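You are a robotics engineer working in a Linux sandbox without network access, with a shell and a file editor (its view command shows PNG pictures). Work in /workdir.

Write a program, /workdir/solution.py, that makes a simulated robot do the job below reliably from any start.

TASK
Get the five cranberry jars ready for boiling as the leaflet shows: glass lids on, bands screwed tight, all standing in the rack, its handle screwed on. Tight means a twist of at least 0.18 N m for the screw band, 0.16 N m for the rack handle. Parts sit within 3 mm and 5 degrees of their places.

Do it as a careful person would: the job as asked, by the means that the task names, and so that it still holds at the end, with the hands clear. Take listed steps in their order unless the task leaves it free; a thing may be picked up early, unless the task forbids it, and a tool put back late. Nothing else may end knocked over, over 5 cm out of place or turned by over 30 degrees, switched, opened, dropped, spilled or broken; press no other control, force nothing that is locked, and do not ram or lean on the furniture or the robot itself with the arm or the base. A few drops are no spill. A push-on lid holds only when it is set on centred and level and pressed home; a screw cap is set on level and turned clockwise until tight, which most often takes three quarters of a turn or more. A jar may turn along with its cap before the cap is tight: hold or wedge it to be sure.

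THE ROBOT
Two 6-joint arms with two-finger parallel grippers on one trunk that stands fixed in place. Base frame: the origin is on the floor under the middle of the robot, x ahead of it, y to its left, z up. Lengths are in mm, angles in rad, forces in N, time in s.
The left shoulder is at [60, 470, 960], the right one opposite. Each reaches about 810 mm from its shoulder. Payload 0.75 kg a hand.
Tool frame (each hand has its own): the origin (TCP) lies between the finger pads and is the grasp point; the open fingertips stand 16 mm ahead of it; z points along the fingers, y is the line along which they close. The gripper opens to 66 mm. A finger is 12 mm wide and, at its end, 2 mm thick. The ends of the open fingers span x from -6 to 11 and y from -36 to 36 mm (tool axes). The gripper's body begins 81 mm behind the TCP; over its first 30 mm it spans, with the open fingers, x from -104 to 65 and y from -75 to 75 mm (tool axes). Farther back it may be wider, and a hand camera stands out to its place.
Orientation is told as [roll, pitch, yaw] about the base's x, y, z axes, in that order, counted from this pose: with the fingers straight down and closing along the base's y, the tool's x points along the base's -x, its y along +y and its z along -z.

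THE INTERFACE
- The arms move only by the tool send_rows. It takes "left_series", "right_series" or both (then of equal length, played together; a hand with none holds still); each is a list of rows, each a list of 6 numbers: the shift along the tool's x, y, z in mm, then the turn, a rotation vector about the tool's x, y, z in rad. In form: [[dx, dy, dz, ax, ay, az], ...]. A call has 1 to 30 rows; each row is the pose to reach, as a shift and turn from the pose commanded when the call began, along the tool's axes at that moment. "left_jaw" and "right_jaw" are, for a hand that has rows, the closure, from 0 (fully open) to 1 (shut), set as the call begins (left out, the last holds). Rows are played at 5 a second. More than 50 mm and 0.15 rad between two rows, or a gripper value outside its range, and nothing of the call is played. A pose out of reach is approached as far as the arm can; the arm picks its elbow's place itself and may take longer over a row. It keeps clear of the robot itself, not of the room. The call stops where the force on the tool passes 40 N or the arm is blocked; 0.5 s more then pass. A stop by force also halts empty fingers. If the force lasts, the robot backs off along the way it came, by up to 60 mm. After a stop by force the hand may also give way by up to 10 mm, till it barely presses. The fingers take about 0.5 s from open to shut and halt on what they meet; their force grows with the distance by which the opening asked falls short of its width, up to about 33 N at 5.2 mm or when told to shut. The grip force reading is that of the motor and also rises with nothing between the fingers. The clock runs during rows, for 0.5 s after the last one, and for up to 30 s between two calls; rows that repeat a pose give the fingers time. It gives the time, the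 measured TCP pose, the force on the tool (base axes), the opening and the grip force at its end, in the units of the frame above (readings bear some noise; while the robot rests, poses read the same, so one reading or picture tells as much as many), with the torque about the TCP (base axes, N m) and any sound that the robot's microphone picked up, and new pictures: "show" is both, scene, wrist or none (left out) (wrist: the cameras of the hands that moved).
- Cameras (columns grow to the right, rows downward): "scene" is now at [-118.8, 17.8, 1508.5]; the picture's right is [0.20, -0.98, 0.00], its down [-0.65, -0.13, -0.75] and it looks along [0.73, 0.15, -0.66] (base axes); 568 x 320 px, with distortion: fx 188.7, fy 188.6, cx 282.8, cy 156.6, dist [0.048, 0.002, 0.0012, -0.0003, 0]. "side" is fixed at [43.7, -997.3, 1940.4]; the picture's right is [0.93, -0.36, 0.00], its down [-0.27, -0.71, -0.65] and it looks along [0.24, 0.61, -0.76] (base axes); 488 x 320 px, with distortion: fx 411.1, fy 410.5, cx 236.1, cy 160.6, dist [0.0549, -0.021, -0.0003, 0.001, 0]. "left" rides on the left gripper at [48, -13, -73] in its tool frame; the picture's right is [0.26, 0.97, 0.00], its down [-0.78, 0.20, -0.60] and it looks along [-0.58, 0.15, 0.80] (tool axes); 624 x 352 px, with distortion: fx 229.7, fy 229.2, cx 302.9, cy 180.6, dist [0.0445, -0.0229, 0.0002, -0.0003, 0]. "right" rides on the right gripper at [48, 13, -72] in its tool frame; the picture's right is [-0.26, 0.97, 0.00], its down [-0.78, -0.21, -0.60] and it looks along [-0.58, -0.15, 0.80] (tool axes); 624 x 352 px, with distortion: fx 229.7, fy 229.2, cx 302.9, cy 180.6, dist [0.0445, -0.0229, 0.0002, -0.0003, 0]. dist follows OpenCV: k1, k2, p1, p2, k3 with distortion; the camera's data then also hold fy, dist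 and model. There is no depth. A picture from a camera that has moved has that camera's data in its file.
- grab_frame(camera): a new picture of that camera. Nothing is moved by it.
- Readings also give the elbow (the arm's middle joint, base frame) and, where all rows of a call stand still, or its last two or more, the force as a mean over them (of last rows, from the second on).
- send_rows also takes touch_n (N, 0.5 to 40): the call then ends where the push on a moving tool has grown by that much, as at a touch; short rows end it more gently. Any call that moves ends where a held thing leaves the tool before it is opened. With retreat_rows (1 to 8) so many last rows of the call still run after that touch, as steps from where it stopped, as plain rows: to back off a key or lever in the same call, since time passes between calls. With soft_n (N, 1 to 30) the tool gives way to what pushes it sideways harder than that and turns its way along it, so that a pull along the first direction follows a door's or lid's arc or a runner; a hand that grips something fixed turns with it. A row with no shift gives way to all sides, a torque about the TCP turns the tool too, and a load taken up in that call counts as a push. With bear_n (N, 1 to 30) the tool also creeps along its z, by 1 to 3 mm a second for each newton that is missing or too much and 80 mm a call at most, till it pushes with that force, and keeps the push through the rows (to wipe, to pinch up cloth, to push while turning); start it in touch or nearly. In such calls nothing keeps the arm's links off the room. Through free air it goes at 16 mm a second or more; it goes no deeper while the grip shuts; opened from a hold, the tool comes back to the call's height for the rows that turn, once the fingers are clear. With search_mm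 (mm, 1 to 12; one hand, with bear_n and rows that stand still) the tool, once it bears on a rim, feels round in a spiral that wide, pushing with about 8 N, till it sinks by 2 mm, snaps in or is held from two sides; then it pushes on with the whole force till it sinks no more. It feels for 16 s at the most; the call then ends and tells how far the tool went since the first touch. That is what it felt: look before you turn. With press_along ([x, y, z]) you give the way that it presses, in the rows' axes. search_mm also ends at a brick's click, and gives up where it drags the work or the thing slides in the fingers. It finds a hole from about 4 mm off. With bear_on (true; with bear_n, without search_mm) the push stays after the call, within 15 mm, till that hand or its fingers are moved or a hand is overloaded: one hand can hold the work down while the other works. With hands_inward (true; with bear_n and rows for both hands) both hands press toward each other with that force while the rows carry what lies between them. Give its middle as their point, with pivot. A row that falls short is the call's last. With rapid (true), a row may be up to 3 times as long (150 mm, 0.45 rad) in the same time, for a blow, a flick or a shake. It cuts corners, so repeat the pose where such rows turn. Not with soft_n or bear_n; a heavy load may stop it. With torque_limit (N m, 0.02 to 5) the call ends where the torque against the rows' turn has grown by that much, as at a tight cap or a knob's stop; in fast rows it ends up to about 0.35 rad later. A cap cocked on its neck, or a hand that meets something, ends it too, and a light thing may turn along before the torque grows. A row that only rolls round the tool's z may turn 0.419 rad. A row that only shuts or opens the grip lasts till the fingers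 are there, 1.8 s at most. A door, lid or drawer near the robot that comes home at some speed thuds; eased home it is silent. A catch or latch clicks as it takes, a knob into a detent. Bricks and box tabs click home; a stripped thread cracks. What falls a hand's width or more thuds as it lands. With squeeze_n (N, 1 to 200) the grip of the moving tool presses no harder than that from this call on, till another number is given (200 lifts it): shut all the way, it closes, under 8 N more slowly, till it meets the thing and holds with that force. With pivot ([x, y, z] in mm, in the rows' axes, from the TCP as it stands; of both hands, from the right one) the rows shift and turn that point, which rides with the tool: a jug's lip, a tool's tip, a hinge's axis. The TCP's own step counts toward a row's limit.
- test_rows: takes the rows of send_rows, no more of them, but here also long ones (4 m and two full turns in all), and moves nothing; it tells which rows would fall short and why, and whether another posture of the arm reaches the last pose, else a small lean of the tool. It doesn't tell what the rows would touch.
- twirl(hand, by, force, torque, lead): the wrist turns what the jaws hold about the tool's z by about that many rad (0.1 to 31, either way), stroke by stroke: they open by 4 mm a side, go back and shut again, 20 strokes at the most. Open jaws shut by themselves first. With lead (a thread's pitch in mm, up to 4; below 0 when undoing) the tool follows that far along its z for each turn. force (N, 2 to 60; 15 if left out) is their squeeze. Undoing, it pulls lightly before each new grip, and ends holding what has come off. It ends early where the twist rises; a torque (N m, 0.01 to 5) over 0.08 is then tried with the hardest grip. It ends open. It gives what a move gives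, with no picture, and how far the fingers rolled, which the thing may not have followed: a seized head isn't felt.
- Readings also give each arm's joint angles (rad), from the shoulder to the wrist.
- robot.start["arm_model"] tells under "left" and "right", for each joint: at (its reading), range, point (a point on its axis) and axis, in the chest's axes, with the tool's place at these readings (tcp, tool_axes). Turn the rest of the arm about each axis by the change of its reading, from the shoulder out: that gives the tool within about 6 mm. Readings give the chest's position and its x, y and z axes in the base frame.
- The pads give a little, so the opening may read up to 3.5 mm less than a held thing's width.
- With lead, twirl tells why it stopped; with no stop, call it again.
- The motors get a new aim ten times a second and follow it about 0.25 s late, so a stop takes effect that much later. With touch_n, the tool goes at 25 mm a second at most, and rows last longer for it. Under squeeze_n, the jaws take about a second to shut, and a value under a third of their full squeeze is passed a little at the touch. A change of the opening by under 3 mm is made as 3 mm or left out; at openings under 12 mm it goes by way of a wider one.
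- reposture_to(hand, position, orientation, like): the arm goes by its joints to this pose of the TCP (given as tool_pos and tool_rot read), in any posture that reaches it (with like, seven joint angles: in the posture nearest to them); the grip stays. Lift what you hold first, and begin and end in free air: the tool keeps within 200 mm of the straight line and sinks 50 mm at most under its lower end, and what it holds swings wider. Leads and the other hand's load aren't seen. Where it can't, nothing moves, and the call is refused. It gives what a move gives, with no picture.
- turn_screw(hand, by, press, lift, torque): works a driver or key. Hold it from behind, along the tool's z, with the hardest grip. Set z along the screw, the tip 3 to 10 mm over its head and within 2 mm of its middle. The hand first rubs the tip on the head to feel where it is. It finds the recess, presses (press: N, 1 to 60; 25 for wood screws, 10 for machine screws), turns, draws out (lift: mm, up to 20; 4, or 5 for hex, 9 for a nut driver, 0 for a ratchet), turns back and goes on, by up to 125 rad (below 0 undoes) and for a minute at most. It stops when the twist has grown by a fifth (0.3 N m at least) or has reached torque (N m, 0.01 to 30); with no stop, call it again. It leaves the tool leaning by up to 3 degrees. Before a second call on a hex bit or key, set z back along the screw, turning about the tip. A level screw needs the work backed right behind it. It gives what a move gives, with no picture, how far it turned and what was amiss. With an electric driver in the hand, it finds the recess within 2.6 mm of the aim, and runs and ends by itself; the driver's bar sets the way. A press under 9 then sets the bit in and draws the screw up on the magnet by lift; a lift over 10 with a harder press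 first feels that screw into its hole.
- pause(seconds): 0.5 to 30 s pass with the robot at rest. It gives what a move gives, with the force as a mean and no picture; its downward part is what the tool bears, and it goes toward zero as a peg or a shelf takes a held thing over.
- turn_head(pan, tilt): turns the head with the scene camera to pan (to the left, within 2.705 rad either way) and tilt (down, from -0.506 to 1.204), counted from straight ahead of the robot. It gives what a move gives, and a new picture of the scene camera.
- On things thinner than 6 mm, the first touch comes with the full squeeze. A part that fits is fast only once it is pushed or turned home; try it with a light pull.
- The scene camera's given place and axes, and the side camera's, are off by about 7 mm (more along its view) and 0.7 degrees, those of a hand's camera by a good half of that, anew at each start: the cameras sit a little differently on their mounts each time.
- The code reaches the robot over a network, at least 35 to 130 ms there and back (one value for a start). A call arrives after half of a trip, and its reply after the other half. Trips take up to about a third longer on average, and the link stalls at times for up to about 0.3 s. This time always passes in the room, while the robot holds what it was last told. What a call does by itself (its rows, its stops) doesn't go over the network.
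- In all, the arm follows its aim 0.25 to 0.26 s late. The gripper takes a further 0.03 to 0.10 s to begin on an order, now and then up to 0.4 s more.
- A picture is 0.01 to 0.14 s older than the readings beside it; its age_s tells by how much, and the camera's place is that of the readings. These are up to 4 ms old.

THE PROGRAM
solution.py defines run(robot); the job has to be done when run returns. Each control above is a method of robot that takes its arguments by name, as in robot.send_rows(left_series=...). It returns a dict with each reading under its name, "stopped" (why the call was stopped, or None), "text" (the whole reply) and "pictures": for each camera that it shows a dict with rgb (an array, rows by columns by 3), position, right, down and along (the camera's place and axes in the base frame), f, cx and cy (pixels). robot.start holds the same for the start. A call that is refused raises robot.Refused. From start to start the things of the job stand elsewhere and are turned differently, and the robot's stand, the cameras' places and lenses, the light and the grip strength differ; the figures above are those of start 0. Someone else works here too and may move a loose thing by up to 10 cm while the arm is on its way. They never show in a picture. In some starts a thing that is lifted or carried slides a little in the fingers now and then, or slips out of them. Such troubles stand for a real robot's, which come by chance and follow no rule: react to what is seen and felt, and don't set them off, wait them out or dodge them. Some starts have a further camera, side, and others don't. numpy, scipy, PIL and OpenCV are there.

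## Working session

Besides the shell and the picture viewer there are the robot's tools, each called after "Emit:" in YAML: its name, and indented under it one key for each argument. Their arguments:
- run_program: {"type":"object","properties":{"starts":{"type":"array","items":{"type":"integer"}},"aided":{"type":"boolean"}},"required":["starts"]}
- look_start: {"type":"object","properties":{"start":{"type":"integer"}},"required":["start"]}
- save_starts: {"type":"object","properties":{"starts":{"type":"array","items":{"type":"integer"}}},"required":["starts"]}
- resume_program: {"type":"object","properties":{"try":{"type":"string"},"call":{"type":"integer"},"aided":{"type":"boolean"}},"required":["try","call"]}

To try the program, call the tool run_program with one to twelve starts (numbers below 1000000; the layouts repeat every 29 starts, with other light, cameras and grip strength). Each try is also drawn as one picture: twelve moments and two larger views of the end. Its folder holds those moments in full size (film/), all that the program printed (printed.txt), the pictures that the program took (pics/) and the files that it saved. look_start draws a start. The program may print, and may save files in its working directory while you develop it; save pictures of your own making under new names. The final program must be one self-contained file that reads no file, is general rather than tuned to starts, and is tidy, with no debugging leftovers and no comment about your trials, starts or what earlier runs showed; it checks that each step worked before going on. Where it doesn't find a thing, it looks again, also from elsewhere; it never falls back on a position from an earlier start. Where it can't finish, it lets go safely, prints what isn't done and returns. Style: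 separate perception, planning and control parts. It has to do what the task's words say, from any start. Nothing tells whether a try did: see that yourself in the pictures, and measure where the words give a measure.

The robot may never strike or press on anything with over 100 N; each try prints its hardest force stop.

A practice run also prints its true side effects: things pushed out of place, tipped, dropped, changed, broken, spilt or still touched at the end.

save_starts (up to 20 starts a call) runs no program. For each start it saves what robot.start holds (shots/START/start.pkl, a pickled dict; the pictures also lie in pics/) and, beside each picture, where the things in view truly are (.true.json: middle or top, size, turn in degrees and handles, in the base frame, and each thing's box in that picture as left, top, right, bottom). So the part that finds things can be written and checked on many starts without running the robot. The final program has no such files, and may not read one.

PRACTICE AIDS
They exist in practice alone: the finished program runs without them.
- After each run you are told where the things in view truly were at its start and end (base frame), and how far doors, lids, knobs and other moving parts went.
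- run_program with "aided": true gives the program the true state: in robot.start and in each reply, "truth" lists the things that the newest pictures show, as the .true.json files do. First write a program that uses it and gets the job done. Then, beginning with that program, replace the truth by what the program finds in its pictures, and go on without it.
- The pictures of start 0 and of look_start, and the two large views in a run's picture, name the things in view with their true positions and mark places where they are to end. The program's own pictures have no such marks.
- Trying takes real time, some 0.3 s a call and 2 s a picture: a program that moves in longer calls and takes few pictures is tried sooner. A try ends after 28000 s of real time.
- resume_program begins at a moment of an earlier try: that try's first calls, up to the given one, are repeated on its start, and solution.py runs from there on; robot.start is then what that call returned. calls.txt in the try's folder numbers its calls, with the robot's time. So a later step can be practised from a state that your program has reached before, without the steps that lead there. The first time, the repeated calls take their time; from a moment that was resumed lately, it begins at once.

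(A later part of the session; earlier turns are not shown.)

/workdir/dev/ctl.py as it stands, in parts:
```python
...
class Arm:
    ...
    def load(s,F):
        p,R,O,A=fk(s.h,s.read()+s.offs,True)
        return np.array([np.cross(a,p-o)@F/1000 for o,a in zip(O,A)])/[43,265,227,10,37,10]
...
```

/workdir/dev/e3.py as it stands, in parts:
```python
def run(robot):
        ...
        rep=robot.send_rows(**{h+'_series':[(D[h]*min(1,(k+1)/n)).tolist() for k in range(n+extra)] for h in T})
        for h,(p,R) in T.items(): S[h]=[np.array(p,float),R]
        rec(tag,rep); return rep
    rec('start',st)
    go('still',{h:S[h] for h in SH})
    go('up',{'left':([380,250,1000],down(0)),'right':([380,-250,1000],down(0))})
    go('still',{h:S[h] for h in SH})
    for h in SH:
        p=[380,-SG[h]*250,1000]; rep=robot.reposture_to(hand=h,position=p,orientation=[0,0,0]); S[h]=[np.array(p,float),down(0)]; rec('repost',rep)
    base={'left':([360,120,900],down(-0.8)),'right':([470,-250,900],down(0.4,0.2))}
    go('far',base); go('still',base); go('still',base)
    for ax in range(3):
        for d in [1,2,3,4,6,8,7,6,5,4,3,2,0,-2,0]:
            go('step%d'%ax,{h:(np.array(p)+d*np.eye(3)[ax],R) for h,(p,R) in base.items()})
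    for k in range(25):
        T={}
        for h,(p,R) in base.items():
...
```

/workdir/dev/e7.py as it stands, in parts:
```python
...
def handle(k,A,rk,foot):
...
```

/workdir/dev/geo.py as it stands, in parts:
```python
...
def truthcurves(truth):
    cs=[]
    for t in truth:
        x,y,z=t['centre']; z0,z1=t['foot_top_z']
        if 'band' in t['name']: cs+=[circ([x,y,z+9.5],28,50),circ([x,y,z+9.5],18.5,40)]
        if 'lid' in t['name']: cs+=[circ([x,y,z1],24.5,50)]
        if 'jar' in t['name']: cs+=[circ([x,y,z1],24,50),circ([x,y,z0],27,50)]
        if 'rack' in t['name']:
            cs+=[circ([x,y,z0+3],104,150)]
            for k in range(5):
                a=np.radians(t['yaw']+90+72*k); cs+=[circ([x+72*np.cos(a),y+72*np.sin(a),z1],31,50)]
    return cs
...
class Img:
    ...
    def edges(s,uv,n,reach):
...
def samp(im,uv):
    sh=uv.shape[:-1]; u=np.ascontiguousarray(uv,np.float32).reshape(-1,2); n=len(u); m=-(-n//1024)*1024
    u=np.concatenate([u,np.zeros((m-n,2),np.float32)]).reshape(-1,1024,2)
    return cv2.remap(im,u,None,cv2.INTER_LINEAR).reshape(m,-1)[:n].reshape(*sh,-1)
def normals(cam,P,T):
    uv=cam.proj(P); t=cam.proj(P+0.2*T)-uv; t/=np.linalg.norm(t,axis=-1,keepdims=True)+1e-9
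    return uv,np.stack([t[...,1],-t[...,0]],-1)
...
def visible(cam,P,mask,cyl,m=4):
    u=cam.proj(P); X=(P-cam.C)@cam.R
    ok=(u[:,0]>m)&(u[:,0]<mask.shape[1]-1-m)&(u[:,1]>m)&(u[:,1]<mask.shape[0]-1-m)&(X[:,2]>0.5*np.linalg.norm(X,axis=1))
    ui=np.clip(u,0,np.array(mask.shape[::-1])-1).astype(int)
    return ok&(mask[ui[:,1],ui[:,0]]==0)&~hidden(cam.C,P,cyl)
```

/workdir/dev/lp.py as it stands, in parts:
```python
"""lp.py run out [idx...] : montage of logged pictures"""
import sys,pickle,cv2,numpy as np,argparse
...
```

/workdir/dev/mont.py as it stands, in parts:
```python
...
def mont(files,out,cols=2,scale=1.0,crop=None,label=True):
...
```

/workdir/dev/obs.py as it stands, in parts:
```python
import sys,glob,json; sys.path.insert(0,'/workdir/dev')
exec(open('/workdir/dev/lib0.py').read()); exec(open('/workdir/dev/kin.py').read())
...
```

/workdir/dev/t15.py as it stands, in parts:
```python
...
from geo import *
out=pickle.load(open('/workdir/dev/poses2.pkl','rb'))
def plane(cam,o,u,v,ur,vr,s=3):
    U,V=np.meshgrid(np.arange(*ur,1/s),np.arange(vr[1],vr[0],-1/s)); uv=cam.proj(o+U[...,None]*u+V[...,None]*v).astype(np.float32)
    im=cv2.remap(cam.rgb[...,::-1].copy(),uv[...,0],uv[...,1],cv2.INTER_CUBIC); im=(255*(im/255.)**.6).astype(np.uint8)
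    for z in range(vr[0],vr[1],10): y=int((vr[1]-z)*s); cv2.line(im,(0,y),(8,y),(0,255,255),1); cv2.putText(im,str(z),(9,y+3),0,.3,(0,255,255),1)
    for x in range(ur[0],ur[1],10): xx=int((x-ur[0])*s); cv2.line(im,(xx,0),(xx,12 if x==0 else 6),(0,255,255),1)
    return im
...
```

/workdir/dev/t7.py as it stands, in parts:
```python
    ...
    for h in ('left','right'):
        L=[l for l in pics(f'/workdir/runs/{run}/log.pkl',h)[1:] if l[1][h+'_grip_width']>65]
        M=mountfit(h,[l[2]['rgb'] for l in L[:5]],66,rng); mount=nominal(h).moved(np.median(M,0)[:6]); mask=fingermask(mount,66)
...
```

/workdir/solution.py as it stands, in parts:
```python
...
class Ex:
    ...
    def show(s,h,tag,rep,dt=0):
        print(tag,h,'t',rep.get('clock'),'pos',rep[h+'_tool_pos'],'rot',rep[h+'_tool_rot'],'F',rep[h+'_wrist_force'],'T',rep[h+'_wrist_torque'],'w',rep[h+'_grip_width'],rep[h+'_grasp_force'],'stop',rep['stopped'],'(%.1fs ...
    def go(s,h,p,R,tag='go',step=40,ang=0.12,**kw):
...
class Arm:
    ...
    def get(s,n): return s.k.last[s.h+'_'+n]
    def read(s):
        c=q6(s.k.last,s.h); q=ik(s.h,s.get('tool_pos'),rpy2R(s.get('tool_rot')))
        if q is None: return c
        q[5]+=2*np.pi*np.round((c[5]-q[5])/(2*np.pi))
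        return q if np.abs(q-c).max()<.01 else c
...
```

View /workdir/view/a.png

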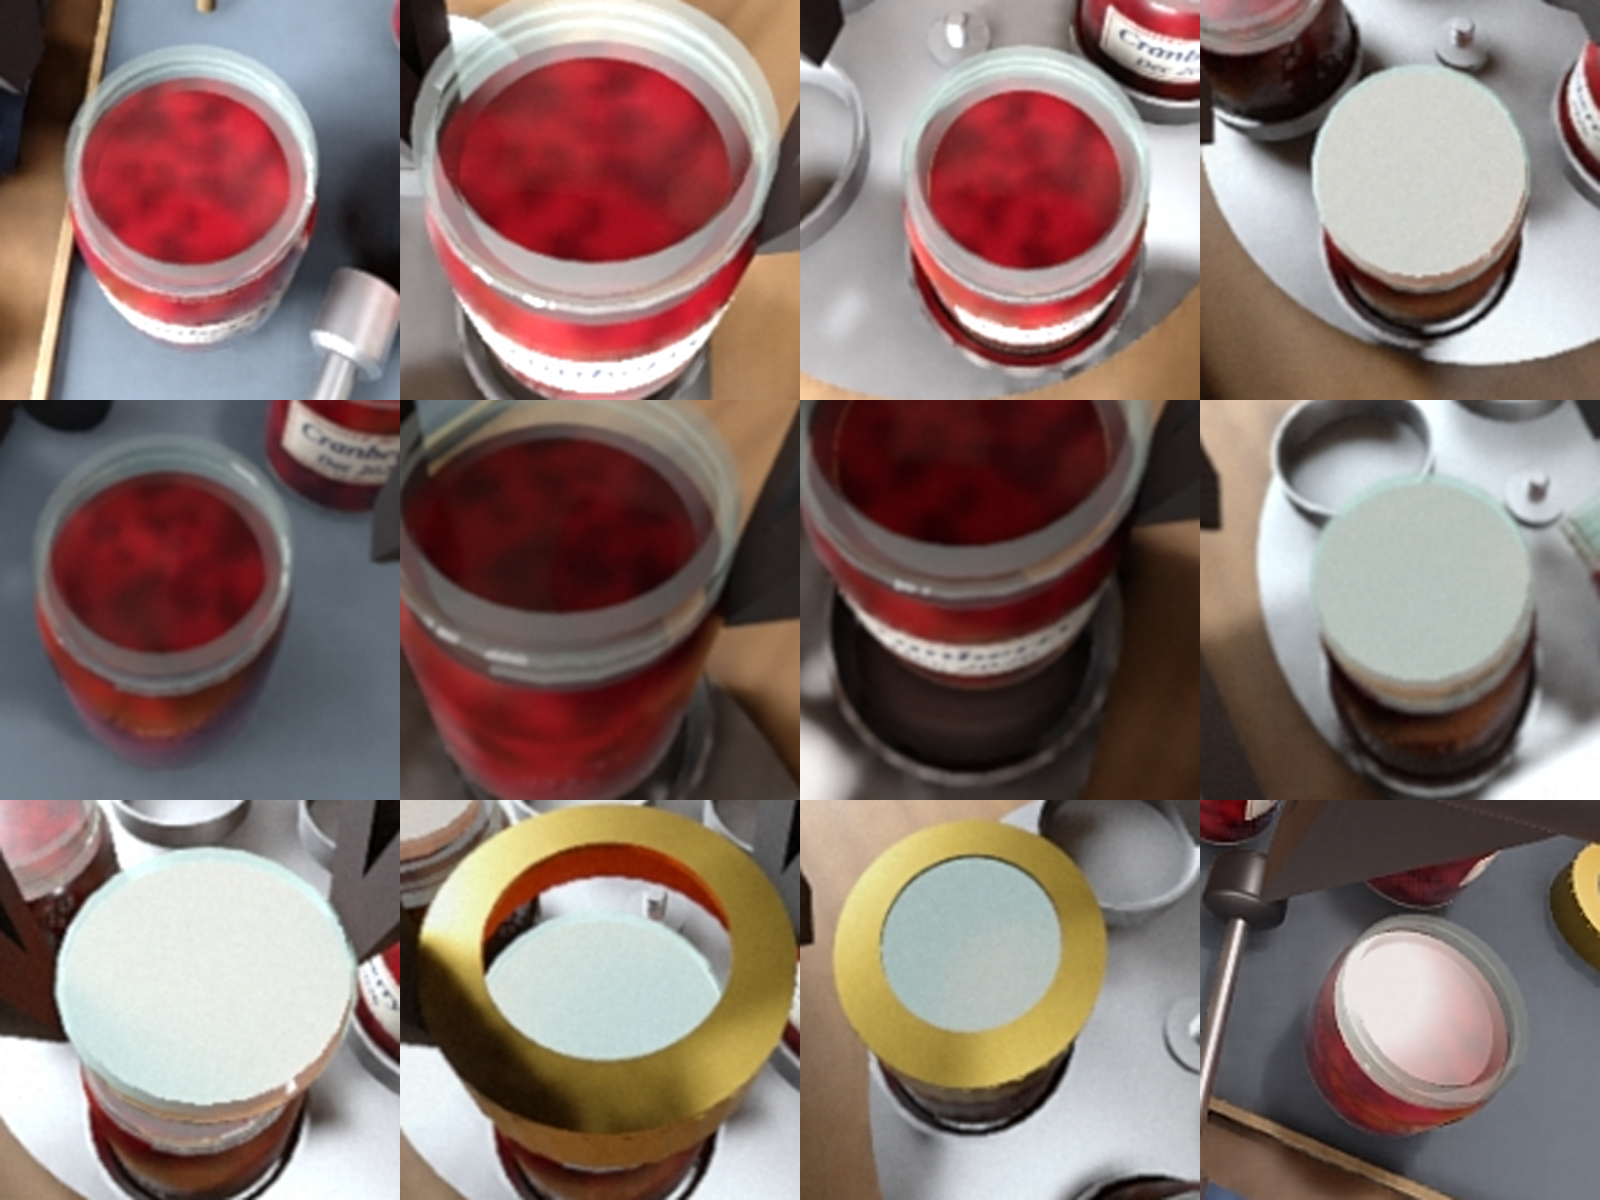

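```bash
cd /workdir && cat > dev/t16.py <<'E'
import sys; sys.path.insert(0,'/workdir/dev')
from geo import *; from mont import mont
out=pickle.load(open('/workdir/dev/poses2.pkl','rb')); IM={}
def scan(kind,rs,zs,side):
    S=np.zeros((len(zs),len(rs))); N=S.copy()+1e-9
    for (run,h),(mount,res,_) in out.items():
        for i,A in enumerate(res):
            if A['w']<.55: continue
            c=A['cam']; im=IM.setdefault((run,h,i),None) or Img(c.rgb); IM[run,h,i]=im; tr=A['r']['truth']; cs=[]
            for t in tr:
                x,y,z=t['centre']; z0=t['foot_top_z'][0]
                if kind in('band','lid','jar') and kind in t['name']: cs.append([x,y,z0])
                if kind=='stud' and 'rack' in t['name']: cs.append([x,y,z0])
                if kind=='well' and 'rack' in t['name']:
                    for k in range(5):
                        b=np.radians(t['yaw']+90+72*k); cs.append([x+71.5*np.cos(b),y+71.5*np.sin(b),z0])
            for p in cs:
                p=np.array(p,float)
                if np.linalg.norm(p-c.C)>270: continue
                a=np.arctan2(*(c.C-p)[1::-1])+(side<0)*np.pi+np.linspace(-1.4,1.4,20); e=np.c_[np.cos(a),np.sin(a),0*a]; T=np.c_[-e[:,1],e[:,0],0*a]
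                cyl=[(np.array(t['centre'][:2]),29,751,819) for t in tr if 'jar' in t['name'] and np.linalg.norm(t['centre'][:2]-p[:2])>5]
                P=p+rs[None,:,None,None]*e+zs[:,None,None,None]*np.array([0,0,1.]); v=visible(c,P.reshape(-1,3),A['mask'],cyl).reshape(P.shape[:3])
                if v.mean()<.6: continue
                u,n=normals(c,P,T); g=np.linalg.norm(samp(im.gx,u)*n[...,:1]+samp(im.gy,u)*n[...,1:],axis=-1)
                S+=(np.minimum(g,2)*v).sum(2); N+=v.sum(2)
    S/=N; pk=(S==ndi.maximum_filter(S,7)); o=np.argsort(-S[pk])[:6]
    print(kind,side,[(float(rs[j]),float(zs[i]),round(float(S[i,j]),2)) for i,j in np.argwhere(pk)[o]])
    im=cv2.applyColorMap((255*(S-S.min())/np.ptp(S)).astype(np.uint8)[::-1],cv2.COLORMAP_JET); im=cv2.resize(im,None,fx=4,fy=4,interpolation=cv2.INTER_NEAREST)
    for z in range(0,80,10): cv2.putText(im,str(z),(0,int((zs[-1]-z)*8+2)),0,.4,(255,255,255)); 
    for r in range(0,120,5): cv2.putText(im,'|%d'%r,(int((r-rs[0])*8),im.shape[0]-3),0,.35,(255,255,255))
    return im
A=lambda a,b:np.arange(a,b,.5); ims=[]
for s in (1,-1): ims+=[scan('jar',A(14,34),A(-5,75),s),np.vstack([scan('band',A(14,34),A(-5,28),s),scan('lid',A(14,34),A(-5,22),s)]),np.vstack([scan('well',A(20,38),A(-5,28),s),scan('stud',A(1,19),A(-3,30),s)])]
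mont(ims,'/workdir/view/a.png',6,1.3)
E
time python3 dev/t16.py
```

```text
jar 1 [(24.5, 54.0, 1.39), (27.0, 45.0, 1.22), (21.5, 68.5, 1.21), (27.0, 22.0, 1.17), (26.0, 4.0, 0.97), (23.0, -3.0, 0.88)]
band 1 [(18.5, 19.0, 1.87), (28.5, 20.0, 1.63), (28.0, 0.0, 1.03)]
lid 1 [(24.0, 7.5, 1.78), (25.0, 11.5, 1.64), (14.0, 21.5, 0.05)]
well 1 [(30.0, 19.0, 1.1), (27.5, 13.5, 0.99), (28.5, -2.0, 0.86)]
stud 1 [(4.0, 11.5, 1.06), (1.0, 8.5, 1.05), (1.0, 18.0, 0.98), (11.0, 3.0, 0.81), (9.0, 6.5, 0.75), (5.5, -3.0, 0.67)]
jar -1 [(24.5, 68.0, 1.13), (24.5, 54.0, 0.95), (27.5, 47.0, 0.91), (21.0, 54.0, 0.85), (31.0, 23.0, 0.44), (31.0, 0.0, 0.41)]
band -1 [(18.5, 19.5, 1.9), (28.5, 19.0, 1.44), (32.5, -1.0, 0.75), (33.5, 27.5, 0.16)]
lid -1 [(24.5, 12.0, 1.46), (33.5, 16.0, 0.17), (33.5, 21.5, 0.17), (14.0, -5.0, 0.07), (17.0, -3.5, 0.06)]
well -1 [(30.5, 20.5, 1.26), (28.0, 5.0, 0.91), (37.5, 27.5, 0.16)]
stud -1 [(1.0, 5.0, 1.0), (4.5, 11.5, 0.87), (11.5, -3.0, 0.33), (18.5, 29.5, 0.14), (14.0, 29.5, 0.13)]
real	0m20.945s
user	0m25.859s
sys	0m1.357s
```

View /workdir/view/a.png

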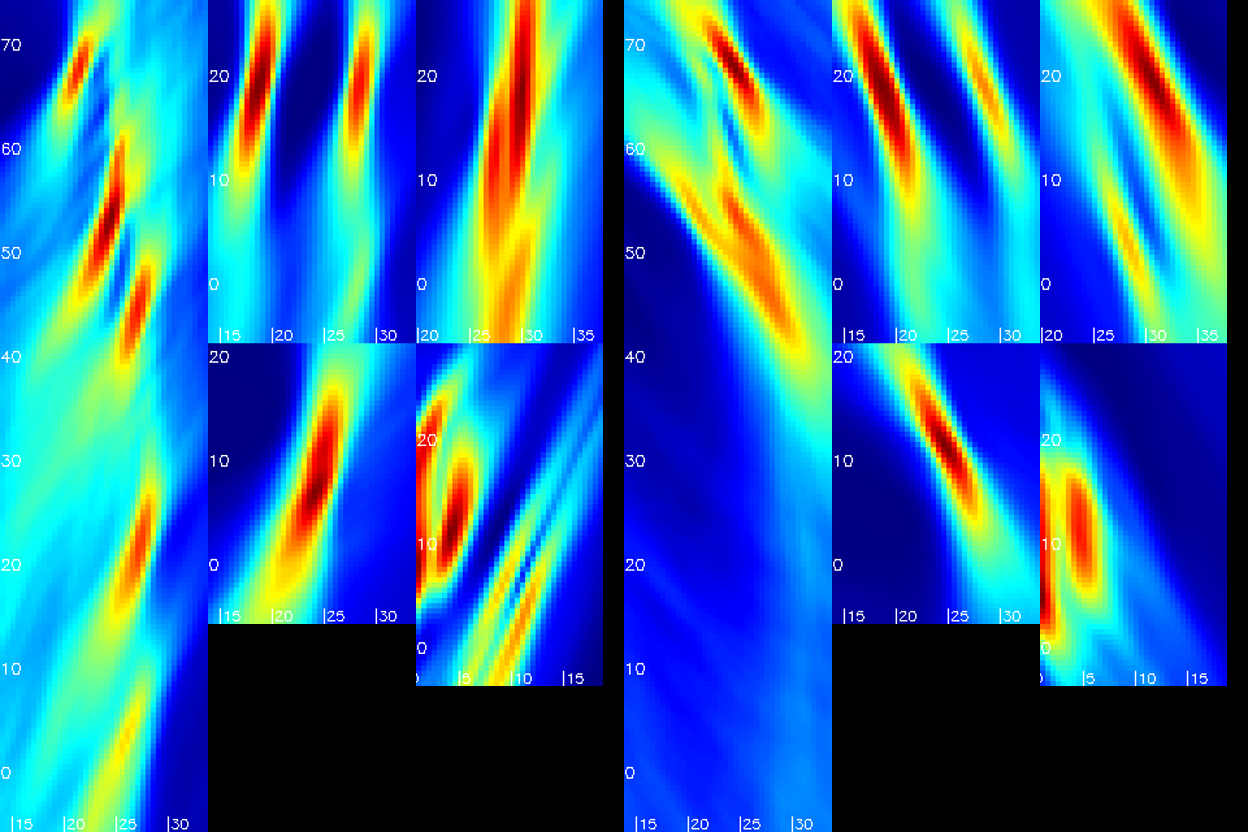

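```bash
mkdir -p /workdir/src && cd /workdir
cat > src/a_head.py <<'E'
"""Get five cranberry jars ready for boiling.

In the leaflet's order: the rack is drawn within reach, the jars go into its wells, then come the
glass lids, the screw bands and the handle. The file has four parts: the model of robot and
things, perception, planning and control. Lengths are in mm, angles in rad, in the base frame.
"""
from collections import namedtuple
from dataclasses import dataclass, field

import cv2
import numpy as np
from scipy import ndimage
from scipy.optimize import least_squares
from scipy.spatial.transform import Rotation

E
cat > src/b_model.py <<'E'
# ======================================================================================
# Model: the robot and the things
# ======================================================================================

X, Y, UP = np.eye(3)
FLAT = np.array([1.0, 1.0, 0.0])
SIDES = ("left", "right")
OUTWARD = {"left": 1.0, "right": -1.0}  # sign of y on each arm's side
SHOULDER = {side: np.array([60.0, 470.0 * OUTWARD[side], 960.0]) for side in SIDES}
UPPER_ARM = np.array([60.0, 0.0, 300.0])
FOREARM, HAND = 300.0, 200.0
FINGERTIP = np.array([3.8, 0.0, 15.2])  # midway between the fingertips, in the tool frame

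TABLE, TRAY = 745.0, 751.0  # heights of the table top and of the trays' floors
WORKSPACE = (np.array([175.0, -560.0]), np.array([680.0, 640.0]))

# A round thing: its size, the circles that show as edges (radius, height over the foot, which
# part of the circle shows) and the walls that show as silhouettes (radius, from, to).
Shape = namedtuple("Shape", "name radius height rings walls")
JAR = Shape("jar", 27.0, 68.0,
            ((24.4, 68.0, "far"), (21.3, 68.0, "near"), (24.3, 54.0, "facing"),
             (21.5, 54.0, "far"), (27.0, 46.0, "facing"), (26.3, 2.0, "facing")),
            ((27.0, 4.0, 45.0),))
LID = Shape("lid", 24.7, 12.0, ((24.7, 12.0, "all"), (24.3, 7.3, "facing")), ())
BAND = Shape("band", 28.3, 19.5, ((28.3, 19.5, "all"), (18.5, 19.4, "all"), (28.1, 0.0, "facing")),
             ((28.2, 2.0, 18.0),))
WELL = Shape("well", 30.3, 21.0, ((30.3, 20.7, "all"), (28.0, 4.5, "far"), (30.0, 3.5, "facing")), ())
RACK = Shape("rack", 104.0, 21.0, ((104.0, 3.5, "all"),), ())
HANDLE = Shape("handle", 16.7, 124.0,
               ((9.0, 0.0, "facing"), (9.0, 20.0, "all"), (16.7, 101.0, "facing"), (16.7, 121.0, "far")),
               ((9.0, 1.0, 19.0), (4.0, 24.0, 96.0), (16.7, 103.0, 120.0)))
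WELL_CIRCLE = 71.5  # distance of the wells from the rack's stud


@dataclass(eq=False)
class Thing:
    """A thing as it was last seen. The handle's foot is the mouth of its socket."""
    shape: Shape
    foot: np.ndarray
    axis: np.ndarray = field(default_factory=UP.copy)
    yaw: float = 0.0
    match: float = 0.0  # the share of its outline that the picture confirmed

    def at(self, height):
        return self.foot + height * self.axis

    def wells(self):
        return [self.foot + WELL_CIRCLE * heading(self.yaw + 0.4 * np.pi * i) for i in range(5)]


def unit(vector):
    return vector / (np.linalg.norm(vector, axis=-1, keepdims=True) + 1e-12)


def turn(rotation_vector):
    return Rotation.from_rotvec(rotation_vector).as_matrix()


def turn_of(matrix):
    return Rotation.from_matrix(matrix).as_rotvec()


def heading(angle):
    return np.array([np.cos(angle), np.sin(angle), 0.0])


def bearing(vector):
    return float(np.arctan2(vector[1], vector[0]))


def gap(a, b):
    """Distance between two points, seen from above."""
    return float(np.hypot(a[0] - b[0], a[1] - b[1]))


def wrap(angle, period=2 * np.pi):
    return (angle + period / 2) % period - period / 2


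def fingers_down(yaw, lean=0.0, toward=0.0):
    """Tool axes for fingers that point down, leaning by `lean` to the compass angle `toward`."""
    return turn(-lean * heading(toward + np.pi / 2)) @ turn(yaw * UP) @ np.diag([-1.0, 1.0, -1.0])


def chain(side, joints):
    """TCP, tool axes, and a point on each joint's axis with its direction."""
    spin = -OUTWARD[side]
    local = np.array([spin * UP, Y, Y, spin * UP, Y, spin * UP])
    frames = [np.eye(3)]
    for step in turn(local * np.asarray(joints)[:, None]):
        frames.append(frames[-1] @ step)
    elbow = SHOULDER[side] + frames[2] @ UPPER_ARM
    wrist = elbow + FOREARM * frames[3][:, 2]
    points = np.array([SHOULDER[side], SHOULDER[side], elbow, wrist, wrist, wrist])
    axes = np.array([frame @ axis for frame, axis in zip(frames, local)])
    return wrist + HAND * frames[6][:, 2], frames[6], points, axes


def forward(side, joints):
    return chain(side, joints)[:2]


def jacobian(side, joints, point):
    """How a point that rides with the tool moves with each joint (3 x 6)."""
    _, _, points, axes = chain(side, joints)
    return np.cross(axes, point - points).T


def inverse(side, position, axes):
    """Joint angles for a tool pose; the arm is stretched toward a pose that is out of reach."""
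    spin, upper = -OUTWARD[side], np.linalg.norm(UPPER_ARM)
    wrist = position - HAND * axes[:, 2] - SHOULDER[side]
    span = min(np.linalg.norm(wrist), upper + FOREARM - 0.5)
    crank = np.arctan2(UPPER_ARM[0], UPPER_ARM[2])
    lift = (np.arctan2(np.hypot(wrist[0], wrist[1]), wrist[2]) - crank
            - np.arccos((upper ** 2 + span ** 2 - FOREARM ** 2) / (2 * upper * span)))
    elbow = np.pi + crank - np.arccos((upper ** 2 + FOREARM ** 2 - span ** 2) / (2 * upper * FOREARM))
    rest = (turn(bearing(wrist) * UP) @ turn((lift + elbow) * Y)).T @ axes
    return np.array([spin * bearing(wrist), lift, elbow, spin * np.arctan2(rest[1, 2], rest[0, 2]),
                     np.arccos(np.clip(rest[2, 2], -1, 1)), spin * np.arctan2(rest[2, 1], -rest[2, 0])])


def read_pose(reply, side):
    axes = Rotation.from_euler("xyz", reply[side + "_tool_rot"]).as_matrix() @ fingers_down(0.0)
    return np.array(reply[side + "_tool_pos"], float), axes


def read_joints(reply, side):
    """The motors' angles, taken from the tool's pose where they agree, as that has more digits."""
    coarse = np.delete(np.array(reply[side + "_joint angles"], float), 2)
    fine = coarse + wrap(inverse(side, *read_pose(reply, side)) - coarse)
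    return fine if np.abs(fine - coarse).max() < 0.01 else coarse


E
cat > src/c_see.py <<'E'
# ======================================================================================
# Perception: pictures, edges and the fitting of outlines
# ======================================================================================

class Camera:
    """A pinhole camera with lens distortion. The columns of `axes` are right, down and along."""

    def __init__(self, lens, position, axes):
        self.matrix, self.distortion = self.lens = lens
        self.position, self.axes = position, axes

    def project(self, points):
        local = (points - self.position) @ self.axes
        x, y = np.moveaxis(local[..., :2] / np.maximum(local[..., 2:], 1e-3), -1, 0)
        k1, k2, p1, p2, k3 = self.distortion
        r2 = np.minimum(x * x + y * y, 3.2)
        radial = 1 + r2 * (k1 + r2 * (k2 + r2 * k3))
        bent = np.stack([x * radial + 2 * p1 * x * y + p2 * (r2 + 2 * x * x),
                         y * radial + 2 * p2 * x * y + p1 * (r2 + 2 * y * y)], -1)
        return bent * np.diag(self.matrix)[:2] + self.matrix[:2, 2]

    def rays(self, pixels):
        flat = cv2.undistortPoints(np.reshape(pixels, (-1, 1, 2)).astype(float), *self.lens)
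        return np.c_[flat.reshape(-1, 2), np.ones(len(flat))] @ self.axes.T

    def hit(self, rays, height):
        """Where rays meet a level plane."""
        return self.position + rays * ((height - self.position[2]) / np.minimum(rays[..., 2:], -1e-3))


class Calibration:
    """What is known of one arm: its camera's place on the hand and the errors of its joints."""

    def __init__(self, side, start):
        picture = start["pictures"][side]
        position, axes = read_pose(start, side)
        u, _, vt = np.linalg.svd(np.array([picture["right"], picture["down"], picture["along"]]).T)
        matrix = np.array([[picture["f"], 0, picture["cx"]],
                           [0, picture.get("fy", picture["f"]), picture["cy"]], [0, 0, 1.0]])
        lens = matrix, np.array(picture.get("dist", np.zeros(5)), float)
        self.side = side
        self.mount = Camera(lens, axes.T @ (picture["position"] - position), axes.T @ u @ vt)
        self.offsets = np.zeros(6)

    def camera(self, joints):
        position, axes = forward(self.side, joints + self.offsets)
        return Camera(self.mount.lens, position + axes @ self.mount.position, axes @ self.mount.axes)


def sample(image, pixels):
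    """Interpolated values of an image at any array of pixels."""
    flat = np.asarray(pixels, np.float32).reshape(-1, 2)
    padded = np.concatenate([flat, np.zeros((1024 - len(flat) % 1024, 2), np.float32)])
    values = cv2.remap(image, padded.reshape(-1, 1024, 2), None, cv2.INTER_LINEAR)
    return values.reshape(len(padded), -1)[:len(flat)].reshape(*pixels.shape[:-1], values[0, 0].size)


def finger_lines(opening):
    """The straight edges of both fingers that a hand camera sees: tip, inner and outer edge."""
    half = opening / 2
    lines = np.array([[[7.2, half, 15.2], [0.5, half, 15.2]],
                      [[-1.9, half, 12.7], [-23.5, half + 5.7, -50.0]],
                      [[9.12, half + 1.32, 13.2], [17.1, half + 17.0, -25.0]]])
    return lines, lines * [1, -1, 1]


class View:
    """A hand camera's picture with its colour gradients and the arm's state when it was taken."""

    def __init__(self, calibration, reply):
        side = calibration.side
        self.calibration = calibration
        self.joints, self.opening = read_joints(reply, side), reply[side + "_grip_width"]
        self.colour = cv2.GaussianBlur(reply["pictures"][side]["rgb"].astype(np.float32), (0, 0), 0.8)
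        noise = 2 * np.sqrt(cv2.GaussianBlur(self.colour.mean(2), (0, 0), 6) + 4)[..., None]
        self.gx = cv2.Sobel(self.colour, -1, 1, 0, scale=1 / 8) / noise
        self.gy = cv2.Sobel(self.colour, -1, 0, 1, scale=1 / 8) / noise
        xx, yy, xy = ((a * b).sum(2) for a, b in ((self.gx,) * 2, (self.gy,) * 2, (self.gx, self.gy)))
        self.strength = np.sqrt(xx + yy)
        self.grain = {0: np.dstack([xx - yy, 2 * xy]) / (xx + yy + 0.35 ** 2)[..., None]}

    @property
    def camera(self):
        return self.calibration.camera(self.joints)

    @property
    def tool(self):
        return forward(self.calibration.side, self.joints + self.calibration.offsets)

    def free(self):
        """The pixels that the fingers leave free."""
        free = np.zeros(self.strength.shape, np.uint8)
        free[3:-3, 3:-3] = 1
        for _, inner, outer in finger_lines(self.opening):
            (a, b), (c, d) = (self.calibration.mount.project(line) for line in (inner, outer))
            b, d = a + 4 * (b - a), c + 6 * (d - c)
            finger = [np.array([c, a, b, [d[0], b[1]], d]).astype(np.int32)]
            cv2.fillPoly(free, finger, 0)
            cv2.polylines(free, finger, True, 0, 7)
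        return free

    def shows(self, points, camera=None, blocks=()):
        """Which points are in the picture, and hidden neither by the fingers nor by `blocks`."""
        camera = camera or self.camera
        ahead = unit(points - camera.position) @ camera.axes[:, 2] > 0.5
        seen = ahead & (sample(self.free(), camera.project(points))[:, 0] > 0)
        for thing in blocks:
            seen &= ~hidden_by(thing, points, camera.position)
        return seen

    def agreement(self, pixels, normals, blur=0):
        """From -1 to 1: how far the picture has an edge with that normal at each pixel."""
        if blur not in self.grain:
            self.grain[blur] = cv2.GaussianBlur(self.grain[0], (0, 0), blur)
        grain, (nx, ny) = sample(self.grain[blur], pixels), np.moveaxis(normals, -1, 0)
        return grain[..., 0] * (nx * nx - ny * ny) + grain[..., 1] * 2 * nx * ny

    def nearest_edges(self, pixels, normals, reach):
        """For each pixel the way along its normal to the best edge nearby, and that edge's weight."""
        steps = np.arange(-reach - 0.5, reach + 0.6, 0.5)
        probes = pixels[:, None] + steps[:, None] * normals[:, None]
        gx, gy = sample(self.gx, probes), sample(self.gy, probes)
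        nx, ny = normals.T[:, :, None, None]
        across = np.linalg.norm(gx * nx + gy * ny, axis=-1)
        along = np.linalg.norm(gx * ny - gy * nx, axis=-1)[:, 1:-1]
        before, here, after = across[:, :-2], across[:, 1:-1], across[:, 2:]
        peaks = (here >= before) & (here > after) & (here > 1.5 * along)
        weights = peaks * here ** 2 / (here ** 2 + 0.3 ** 2)
        ways = steps[1:-1] + peaks * 0.25 * (before - after) / np.minimum(before - 2 * here + after, -1e-6)
        best = np.arange(len(pixels)), np.argmax(weights * np.sqrt(here) * np.exp(-(ways / reach) ** 2), 1)
        return ways[best], weights[best]

    def edge_rays(self):
        """Rays through the edge pixels, rays one pixel farther along each edge, and weights."""
        angle = 0.5 * np.arctan2(self.grain[0][..., 1], self.grain[0][..., 0])
        slopes = [(500 * np.minimum(self.strength, 30) * part(angle)).astype(np.int16) for part in (np.cos, np.sin)]
        rows, columns = np.nonzero(cv2.Canny(*slopes, 80, 120, L2gradient=True) * self.free())
        pixels, angle = np.c_[columns, rows].astype(float), angle[rows, columns]
        onward = pixels + np.c_[-np.sin(angle), np.cos(angle)]
        weights = np.linalg.norm(self.grain[0][rows, columns], axis=1)
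        return self.camera.rays(pixels), self.camera.rays(onward), weights


def hidden_by(thing, points, eye):
    """Which points an upright thing hides from the eye."""
    sight = eye - points
    low, high = (np.clip((thing.foot[2] + z - points[:, 2]) / sight[:, 2], 0, 1) for z in (0, thing.shape.height))
    closest = ((thing.foot - points) * sight) @ FLAT / (sight ** 2 @ FLAT + 1e-9)
    passing = (points + np.clip(closest, low, high)[:, None] * sight - thing.foot) * FLAT
    return (np.linalg.norm(passing, axis=1) < thing.shape.radius + 1.5) & (high > low)


def line_points(a, b, spacing):
    count = int(np.linalg.norm(b - a) / spacing) + 2
    return np.linspace(a, b, count), np.tile(unit(b - a), (count, 1))


def outline(thing, eye, spacing=3.5):
    """Points on the edges that a thing shows to the eye, and the edges' directions there."""
    offset = eye - thing.foot
    aside = offset - thing.axis * (offset @ thing.axis)
    front, distance = unit(aside), np.linalg.norm(aside) + 1e-9
    flank = np.cross(thing.axis, front)
    pieces = []
    for radius, height, part in thing.shape.rings:
        angle = np.linspace(-np.pi, np.pi, int(2 * np.pi * radius / spacing), endpoint=False)[:, None]
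        low, high = {"all": (-1, 1), "near": (0, 1), "far": (-1, 0), "facing": (radius / distance, 1)}[part]
        angle = angle[(np.cos(angle[:, 0]) >= low) & (np.cos(angle[:, 0]) <= high)]
        pieces.append((thing.at(height) + radius * (np.cos(angle) * front + np.sin(angle) * flank),
                       np.cos(angle) * flank - np.sin(angle) * front))
    for radius, low, high in thing.shape.walls:
        if distance > 1.3 * radius:
            slant = distance / np.linalg.norm(eye - thing.at(low))
            for angle in np.arccos(radius / distance) * np.array([-1, 1]):
                out = radius * (np.cos(angle) * front + np.sin(angle) * flank)
                pieces.append(line_points(thing.at(low) + out, thing.at(high) + out, spacing / slant))
    if thing.shape is RACK:
        pieces += [outline(Thing(WELL, well), eye, spacing) for well in thing.wells()]
    return tuple(np.vstack(part) for part in zip(*pieces))


class Sighting:
    """The edge points that one view should show, and how they move there with a rigid motion."""

    def __init__(self, view, camera, points, directions):
        self.view, self.camera, self.points = view, camera, points
        tangents = unit(camera.project(points + 0.2 * directions) - camera.project(points))
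        self.normals = np.c_[tangents[:, 1], -tangents[:, 0]]

    def pixels(self, motion, centre):
        return self.camera.project((self.points - centre) @ turn(motion[3:]).T + centre + motion[:3])

    def linearised(self, motion, centre, modes):
        pixels = self.pixels(motion, centre)
        return pixels, np.stack([self.pixels(motion + 0.01 * mode, centre) - pixels for mode in modes], -1) / 0.01


def search(sightings, centre, modes, blurs, tries=300):
    """The best weights of the modes for laying the outline on the edges, by random search."""
    random = np.random.default_rng(0)
    models = [sighting.linearised(np.zeros(6), centre, modes) for sighting in sightings]
    trials = random.normal(size=(tries, len(modes)))
    trials[0] = 0
    for blur in np.repeat(blurs, 2):
        scores = sum(sighting.view.agreement(pixels + np.moveaxis(slopes @ trials.T, -1, 0), sighting.normals, blur).sum(1)
                     for sighting, (pixels, slopes) in zip(sightings, models))
        best = trials[np.argsort(-scores * np.exp(-0.01 * (trials ** 2).sum(1)))[:tries // 20]]
        a, b, c = best[random.integers(len(best), size=(3, tries))]
        trials = a + 0.6 * (b - c) * random.random((tries, 1)) + 0.03 * blur * random.normal(size=a.shape)
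        trials[:len(best)] = best
    return trials[0]


def align(sightings, centre, modes, blurs=()):
    """The motion (shift, and turn about the centre) that lays outlines on the pictures' edges.

    Each row of `modes` is one standard deviation of that motion. Also gives the share of the
    outline that then lies on an edge.
    """
    weights = search(sightings, centre, modes, blurs) if len(blurs) else np.zeros(len(modes))
    for reach in (3, 2, 1.5):
        rows = []
        for sighting in sightings:
            pixels, slopes = sighting.linearised(weights @ modes, centre, modes)
            rows.append((np.einsum("pc,pck->pk", sighting.normals, slopes),
                         *sighting.view.nearest_edges(pixels, sighting.normals, reach)))
        slopes, ways, trust = (np.concatenate(part) for part in zip(*rows))
        step = np.zeros(len(modes))
        for scale in (reach, reach / 2, 0.8):
            pull = slopes.T * trust / (1 + ((ways - slopes @ step) / scale) ** 2) ** 2 / 1.5 ** 2
            step = np.linalg.solve(pull @ slopes + np.eye(len(modes)), pull @ ways - weights)
        weights = weights + step
    return weights @ modes, float(np.mean(trust * (np.abs(ways - slopes @ step) < 0.8)))


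def spread(shift, tilt=0.0, yaw=0.0):
    """Modes of motion along and about the frame's axes."""
    sizes = np.r_[shift, tilt, tilt, yaw]
    return np.diag(sizes)[sizes > 0]


def track(views, thing, modes, blurs=(3, 1.5), blocks=(), in_hand=False, least=0.3):
    """The thing as the views show it, starting from where it is expected; None if out of sight.

    With `in_hand` the thing is given and returned in the tool frame.
    """
    for stage in (blurs, ()) if len(blurs) else ((),):
        sightings, shown = [], 0.0
        for view in views:
            camera = view.calibration.mount if in_hand else view.camera
            points, directions = outline(thing, camera.position)
            seen = view.shows(points, camera, blocks)
            shown = max(shown, seen.mean())
            if seen.sum() > 5:
                sightings.append(Sighting(view, camera, points[seen], directions[seen]))
        if shown < least or not sightings:
            return None
        centre = thing.at(thing.shape.height)
        motion, match = align(sightings, centre, modes, stage)
        axis = turn(motion[3:]) @ thing.axis
        thing = Thing(thing.shape, centre + motion[:3] - thing.shape.height * axis, axis, thing.yaw + motion[5], match)
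        if len(stage):
            modes = modes * 0.7
    return thing


def calibrate_mount(calibration, views):
    """Find the camera's true place on the hand from the fingers' edges."""
    mount, sightings = calibration.mount, []
    for view in views:
        pieces = [line_points(*line, 1.2) for finger in finger_lines(view.opening) for line in finger]
        sightings.append(Sighting(view, mount, *(np.vstack(part) for part in zip(*pieces))))
    modes = spread([3.0, 3.0, 3.3], 0.004, 0.004)
    motion, match = align(sightings, mount.position, modes, (8, 5, 3, 2, 1))
    back = turn(motion[3:]).T
    calibration.mount = Camera(mount.lens, mount.position - back @ motion[:3], back @ mount.axes)
    return match


E
cat > dev/load.py <<'E'
import glob,pickle,sys,time,json
for _f in sorted(glob.glob('/workdir/src/*.py')): exec(compile(open(_f).read(),_f,'exec'))
sys.path.insert(0,'/workdir/dev'); from mont import mont
np.set_printoptions(suppress=True,precision=2,linewidth=200)
def log(run):
    L=pickle.load(open(f'/workdir/runs/{run}/log.pkl','rb')); last={}; out=[]
    for e in L: last={**last,'pictures':{},**e[-1]}; out.append((e[0],last))
    return out
def truths(r):
    S={'jar':JAR,'lid':LID,'band':BAND,'rack':RACK}; o=[]
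    for t in r['truth']:
        s=S[t['name'].split()[-1]]; h={'jar':34,'lid':6.3,'band':10,'rack':11}[s.name]; z=t['centre'][2]-h
        z=min((745,751,749,z),key=lambda v:abs(v-z) if v!=z else .6)
        o.append(Thing(s,np.array([*t['centre'][:2],z],float),yaw=np.radians(t['yaw']+90),match=t['tilt']))
    return o
def draw(view,things,S=2,cam=None,im=None,col=(0,255,0),text=True):
    cam=cam or view.camera; H,W=view.strength.shape
    if im is None: im=cv2.resize(view.colour[::-1,::-1,::-1].astype(np.uint8),None,fx=S,fy=S,interpolation=cv2.INTER_CUBIC)
    f=lambda u:(np.array([W-1,H-1])-u+.5)*S-.5
    for t in things:
        if t is None: continue
        for u in f(cam.project(outline(t,cam.position)[0])):
            if abs(u).max()<5000: cv2.circle(im,tuple(np.round(u*8).astype(int).tolist()),6,col,-1,cv2.LINE_AA,3)
        u=f(cam.project(t.at(t.shape.height)))
        if text and abs(u).max()<5000: cv2.putText(im,'%s%.2f'%(t.shape.name[0],t.match),(int(u[0])-15,int(u[1])),0,.4,(0,255,255),1)
    return im
E
cat > dev/t17.py <<'E'
exec(open('/workdir/dev/load.py').read())
for run in sorted(glob.glob('/workdir/runs/014*'))+['005_start1','005_start2']:
    L=log(run.split('/')[-1])
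    for h in SIDES:
        o=[]; R=[r for t,r in L if h in r['pictures'] and r[h+'_grip_width']>60][:4]
        for sel in ([0],[1],[2],[0,1,2]):
            c=Calibration(h,L[0][1]); m=c.mount; V=[View(c,R[i]) for i in sel]; t=time.time(); q=calibrate_mount(c,V); t=time.time()-t
            o.append(np.r_[c.mount.position-m.position,turn_of(c.mount.axes@m.axes.T)*1000,q])
        o=np.array(o); print(run[-7:],h[0],o[-1],'dev',np.abs(o[:3,:3]-o[-1,:3]).max(1),o[:3,6],'%.2f'%t)
E
python3 dev/t17.py
```

```text
start40 l [ 4.38  3.66 -4.39 -7.63 -1.95  1.09  0.82] dev [6.74 0.12 0.18] [0.63 0.86 0.86] 0.06
start40 r [ 3.92 -0.44 -3.01  0.11 -5.48  0.72  0.9 ] dev [0.22 0.14 0.15] [0.9  0.89 0.9 ] 0.06
start41 l [-5.28 -0.79  2.53 -0.61 -2.86 -7.03  0.88] dev [0.14 0.16 0.23] [0.94 0.87 0.84] 0.06
start41 r [-4.75 -6.25  4.68 -2.51 -6.76  2.38  0.89] dev [0.12 0.11 0.26] [0.91 0.88 0.84] 0.06
start42 l [ 4.66  0.83 -7.42 -0.91 -0.81 -2.58  0.85] dev [9.21 0.12 0.22] [0.66 0.85 0.86] 0.06
start42 r [-7.72  0.05  6.52 -3.2  -4.1  -0.92  0.88] dev [0.08 0.11 0.19] [0.92 0.84 0.87] 0.06
start43 l [-1.44 -0.25  4.15  2.7   0.17 -7.09  0.86] dev [0.1  0.1  0.16] [0.89 0.85 0.81] 0.06
start43 r [-0.92 -3.15 -1.85 -3.78 -0.51  9.25  0.87] dev [0.06 0.21 0.37] [0.9  0.86 0.84] 0.06
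start44 l [-3.74 -0.8  -0.57  1.53 -0.61  1.18  0.92] dev [0.1  0.09 0.07] [0.97 0.91 0.87] 0.06
start44 r [-3.71  2.4   5.07 -4.24  1.97  2.47  0.91] dev [0.05 0.04 0.04] [0.93 0.9  0.9 ] 0.06
start45 l [-6.18  2.56  6.07  2.66  2.12  6.22  0.9 ] dev [0.22 0.2  0.18] [0.89 0.92 0.89] 0.06
start45 r [-3.81  1.49 -1.82 -3.62 -7.35  0.37  0.91] dev [0.2  0.2  0.21] [0.93 0.91 0.89] 0.06
start46 l [ 1.98 -1.51 -4.13 -4.38  4.89  1.03  0.91] dev [0.27 0.24 0.22] [0.91 0.94 0.92] 0.06
start46 r [-2.54 -1.81 -1.01 -0.13  1.83  0.87  0.92] dev [0.22 0.05 0.13] [0.92 0.92 0.91] 0.06
start47 l [-3.1   7.05  5.68 -5.03  1.8   0.73  0.87] dev [0.11 0.12 0.09] [0.85 0.91 0.88] 0.06
start47 r [ 0.12  1.96 -1.95 -5.31  0.96  4.73  0.9 ] dev [0.07 0.12 0.05] [0.92 0.9  0.88] 0.06
start48 l [-2.27  0.35 -1.49 -3.35 -0.67 -4.96  0.91] dev [0.19 0.15 0.25] [0.88 0.93 0.91] 0.06
start48 r [-0.09 -0.26  4.51 -6.9   0.66  4.93  0.84] dev [0.07 0.09 0.29] [0.88 0.83 0.8 ] 0.06
start49 l [-0.78  2.72  4.4  -4.48  4.5  -3.16  0.87] dev [0.17 0.21 0.25] [0.81 0.89 0.89] 0.06
start49 r [-2.84 -1.15  0.36 -5.32  1.35  2.04  0.89] dev [0.12 0.13 0.04] [0.91 0.88 0.87] 0.06
start50 l [-0.46  6.48 -2.04 -1.16 -0.27 -8.78  0.93] dev [0.21 0.18 0.26] [0.91 0.94 0.93] 0.06
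start50 r [-2.52 -1.3  -1.68  2.61 -0.43  0.14  0.92] dev [0.16 0.08 0.15] [0.91 0.9  0.93] 0.06
start51 l [ 1.68  0.44  5.41 -2.53 -2.41 -5.75  0.87] dev [0.28 0.2  0.24] [0.86 0.9  0.87] 0.06
start51 r [-3.71 -0.54 -0.31 -1.05 -8.04 -0.77  0.91] dev [0.19 0.14 0.21] [0.91 0.91 0.87] 0.06
_start1 l [ 1.57 -3.42 -5.46  4.49  1.37 -8.43  0.94] dev [0.09 0.12 0.13] [0.97 0.94 0.93] 0.06
_start1 r [-3.36  3.17  0.73  3.54 -3.32 -0.33  0.93] dev [0.1  0.13 0.12] [0.95 0.9  0.94] 0.06
_start2 l [ 1.14  1.94 -3.12 -2.18 -1.77 -1.28  0.91] dev [0.07 0.06 0.06] [0.91 0.93 0.9 ] 0.06
_start2 r [ 1.24 -6.21  2.17 -5.81 -2.    6.02  0.91] dev [0.06 0.07 0.06] [0.89 0.92 0.91] 0.06
```

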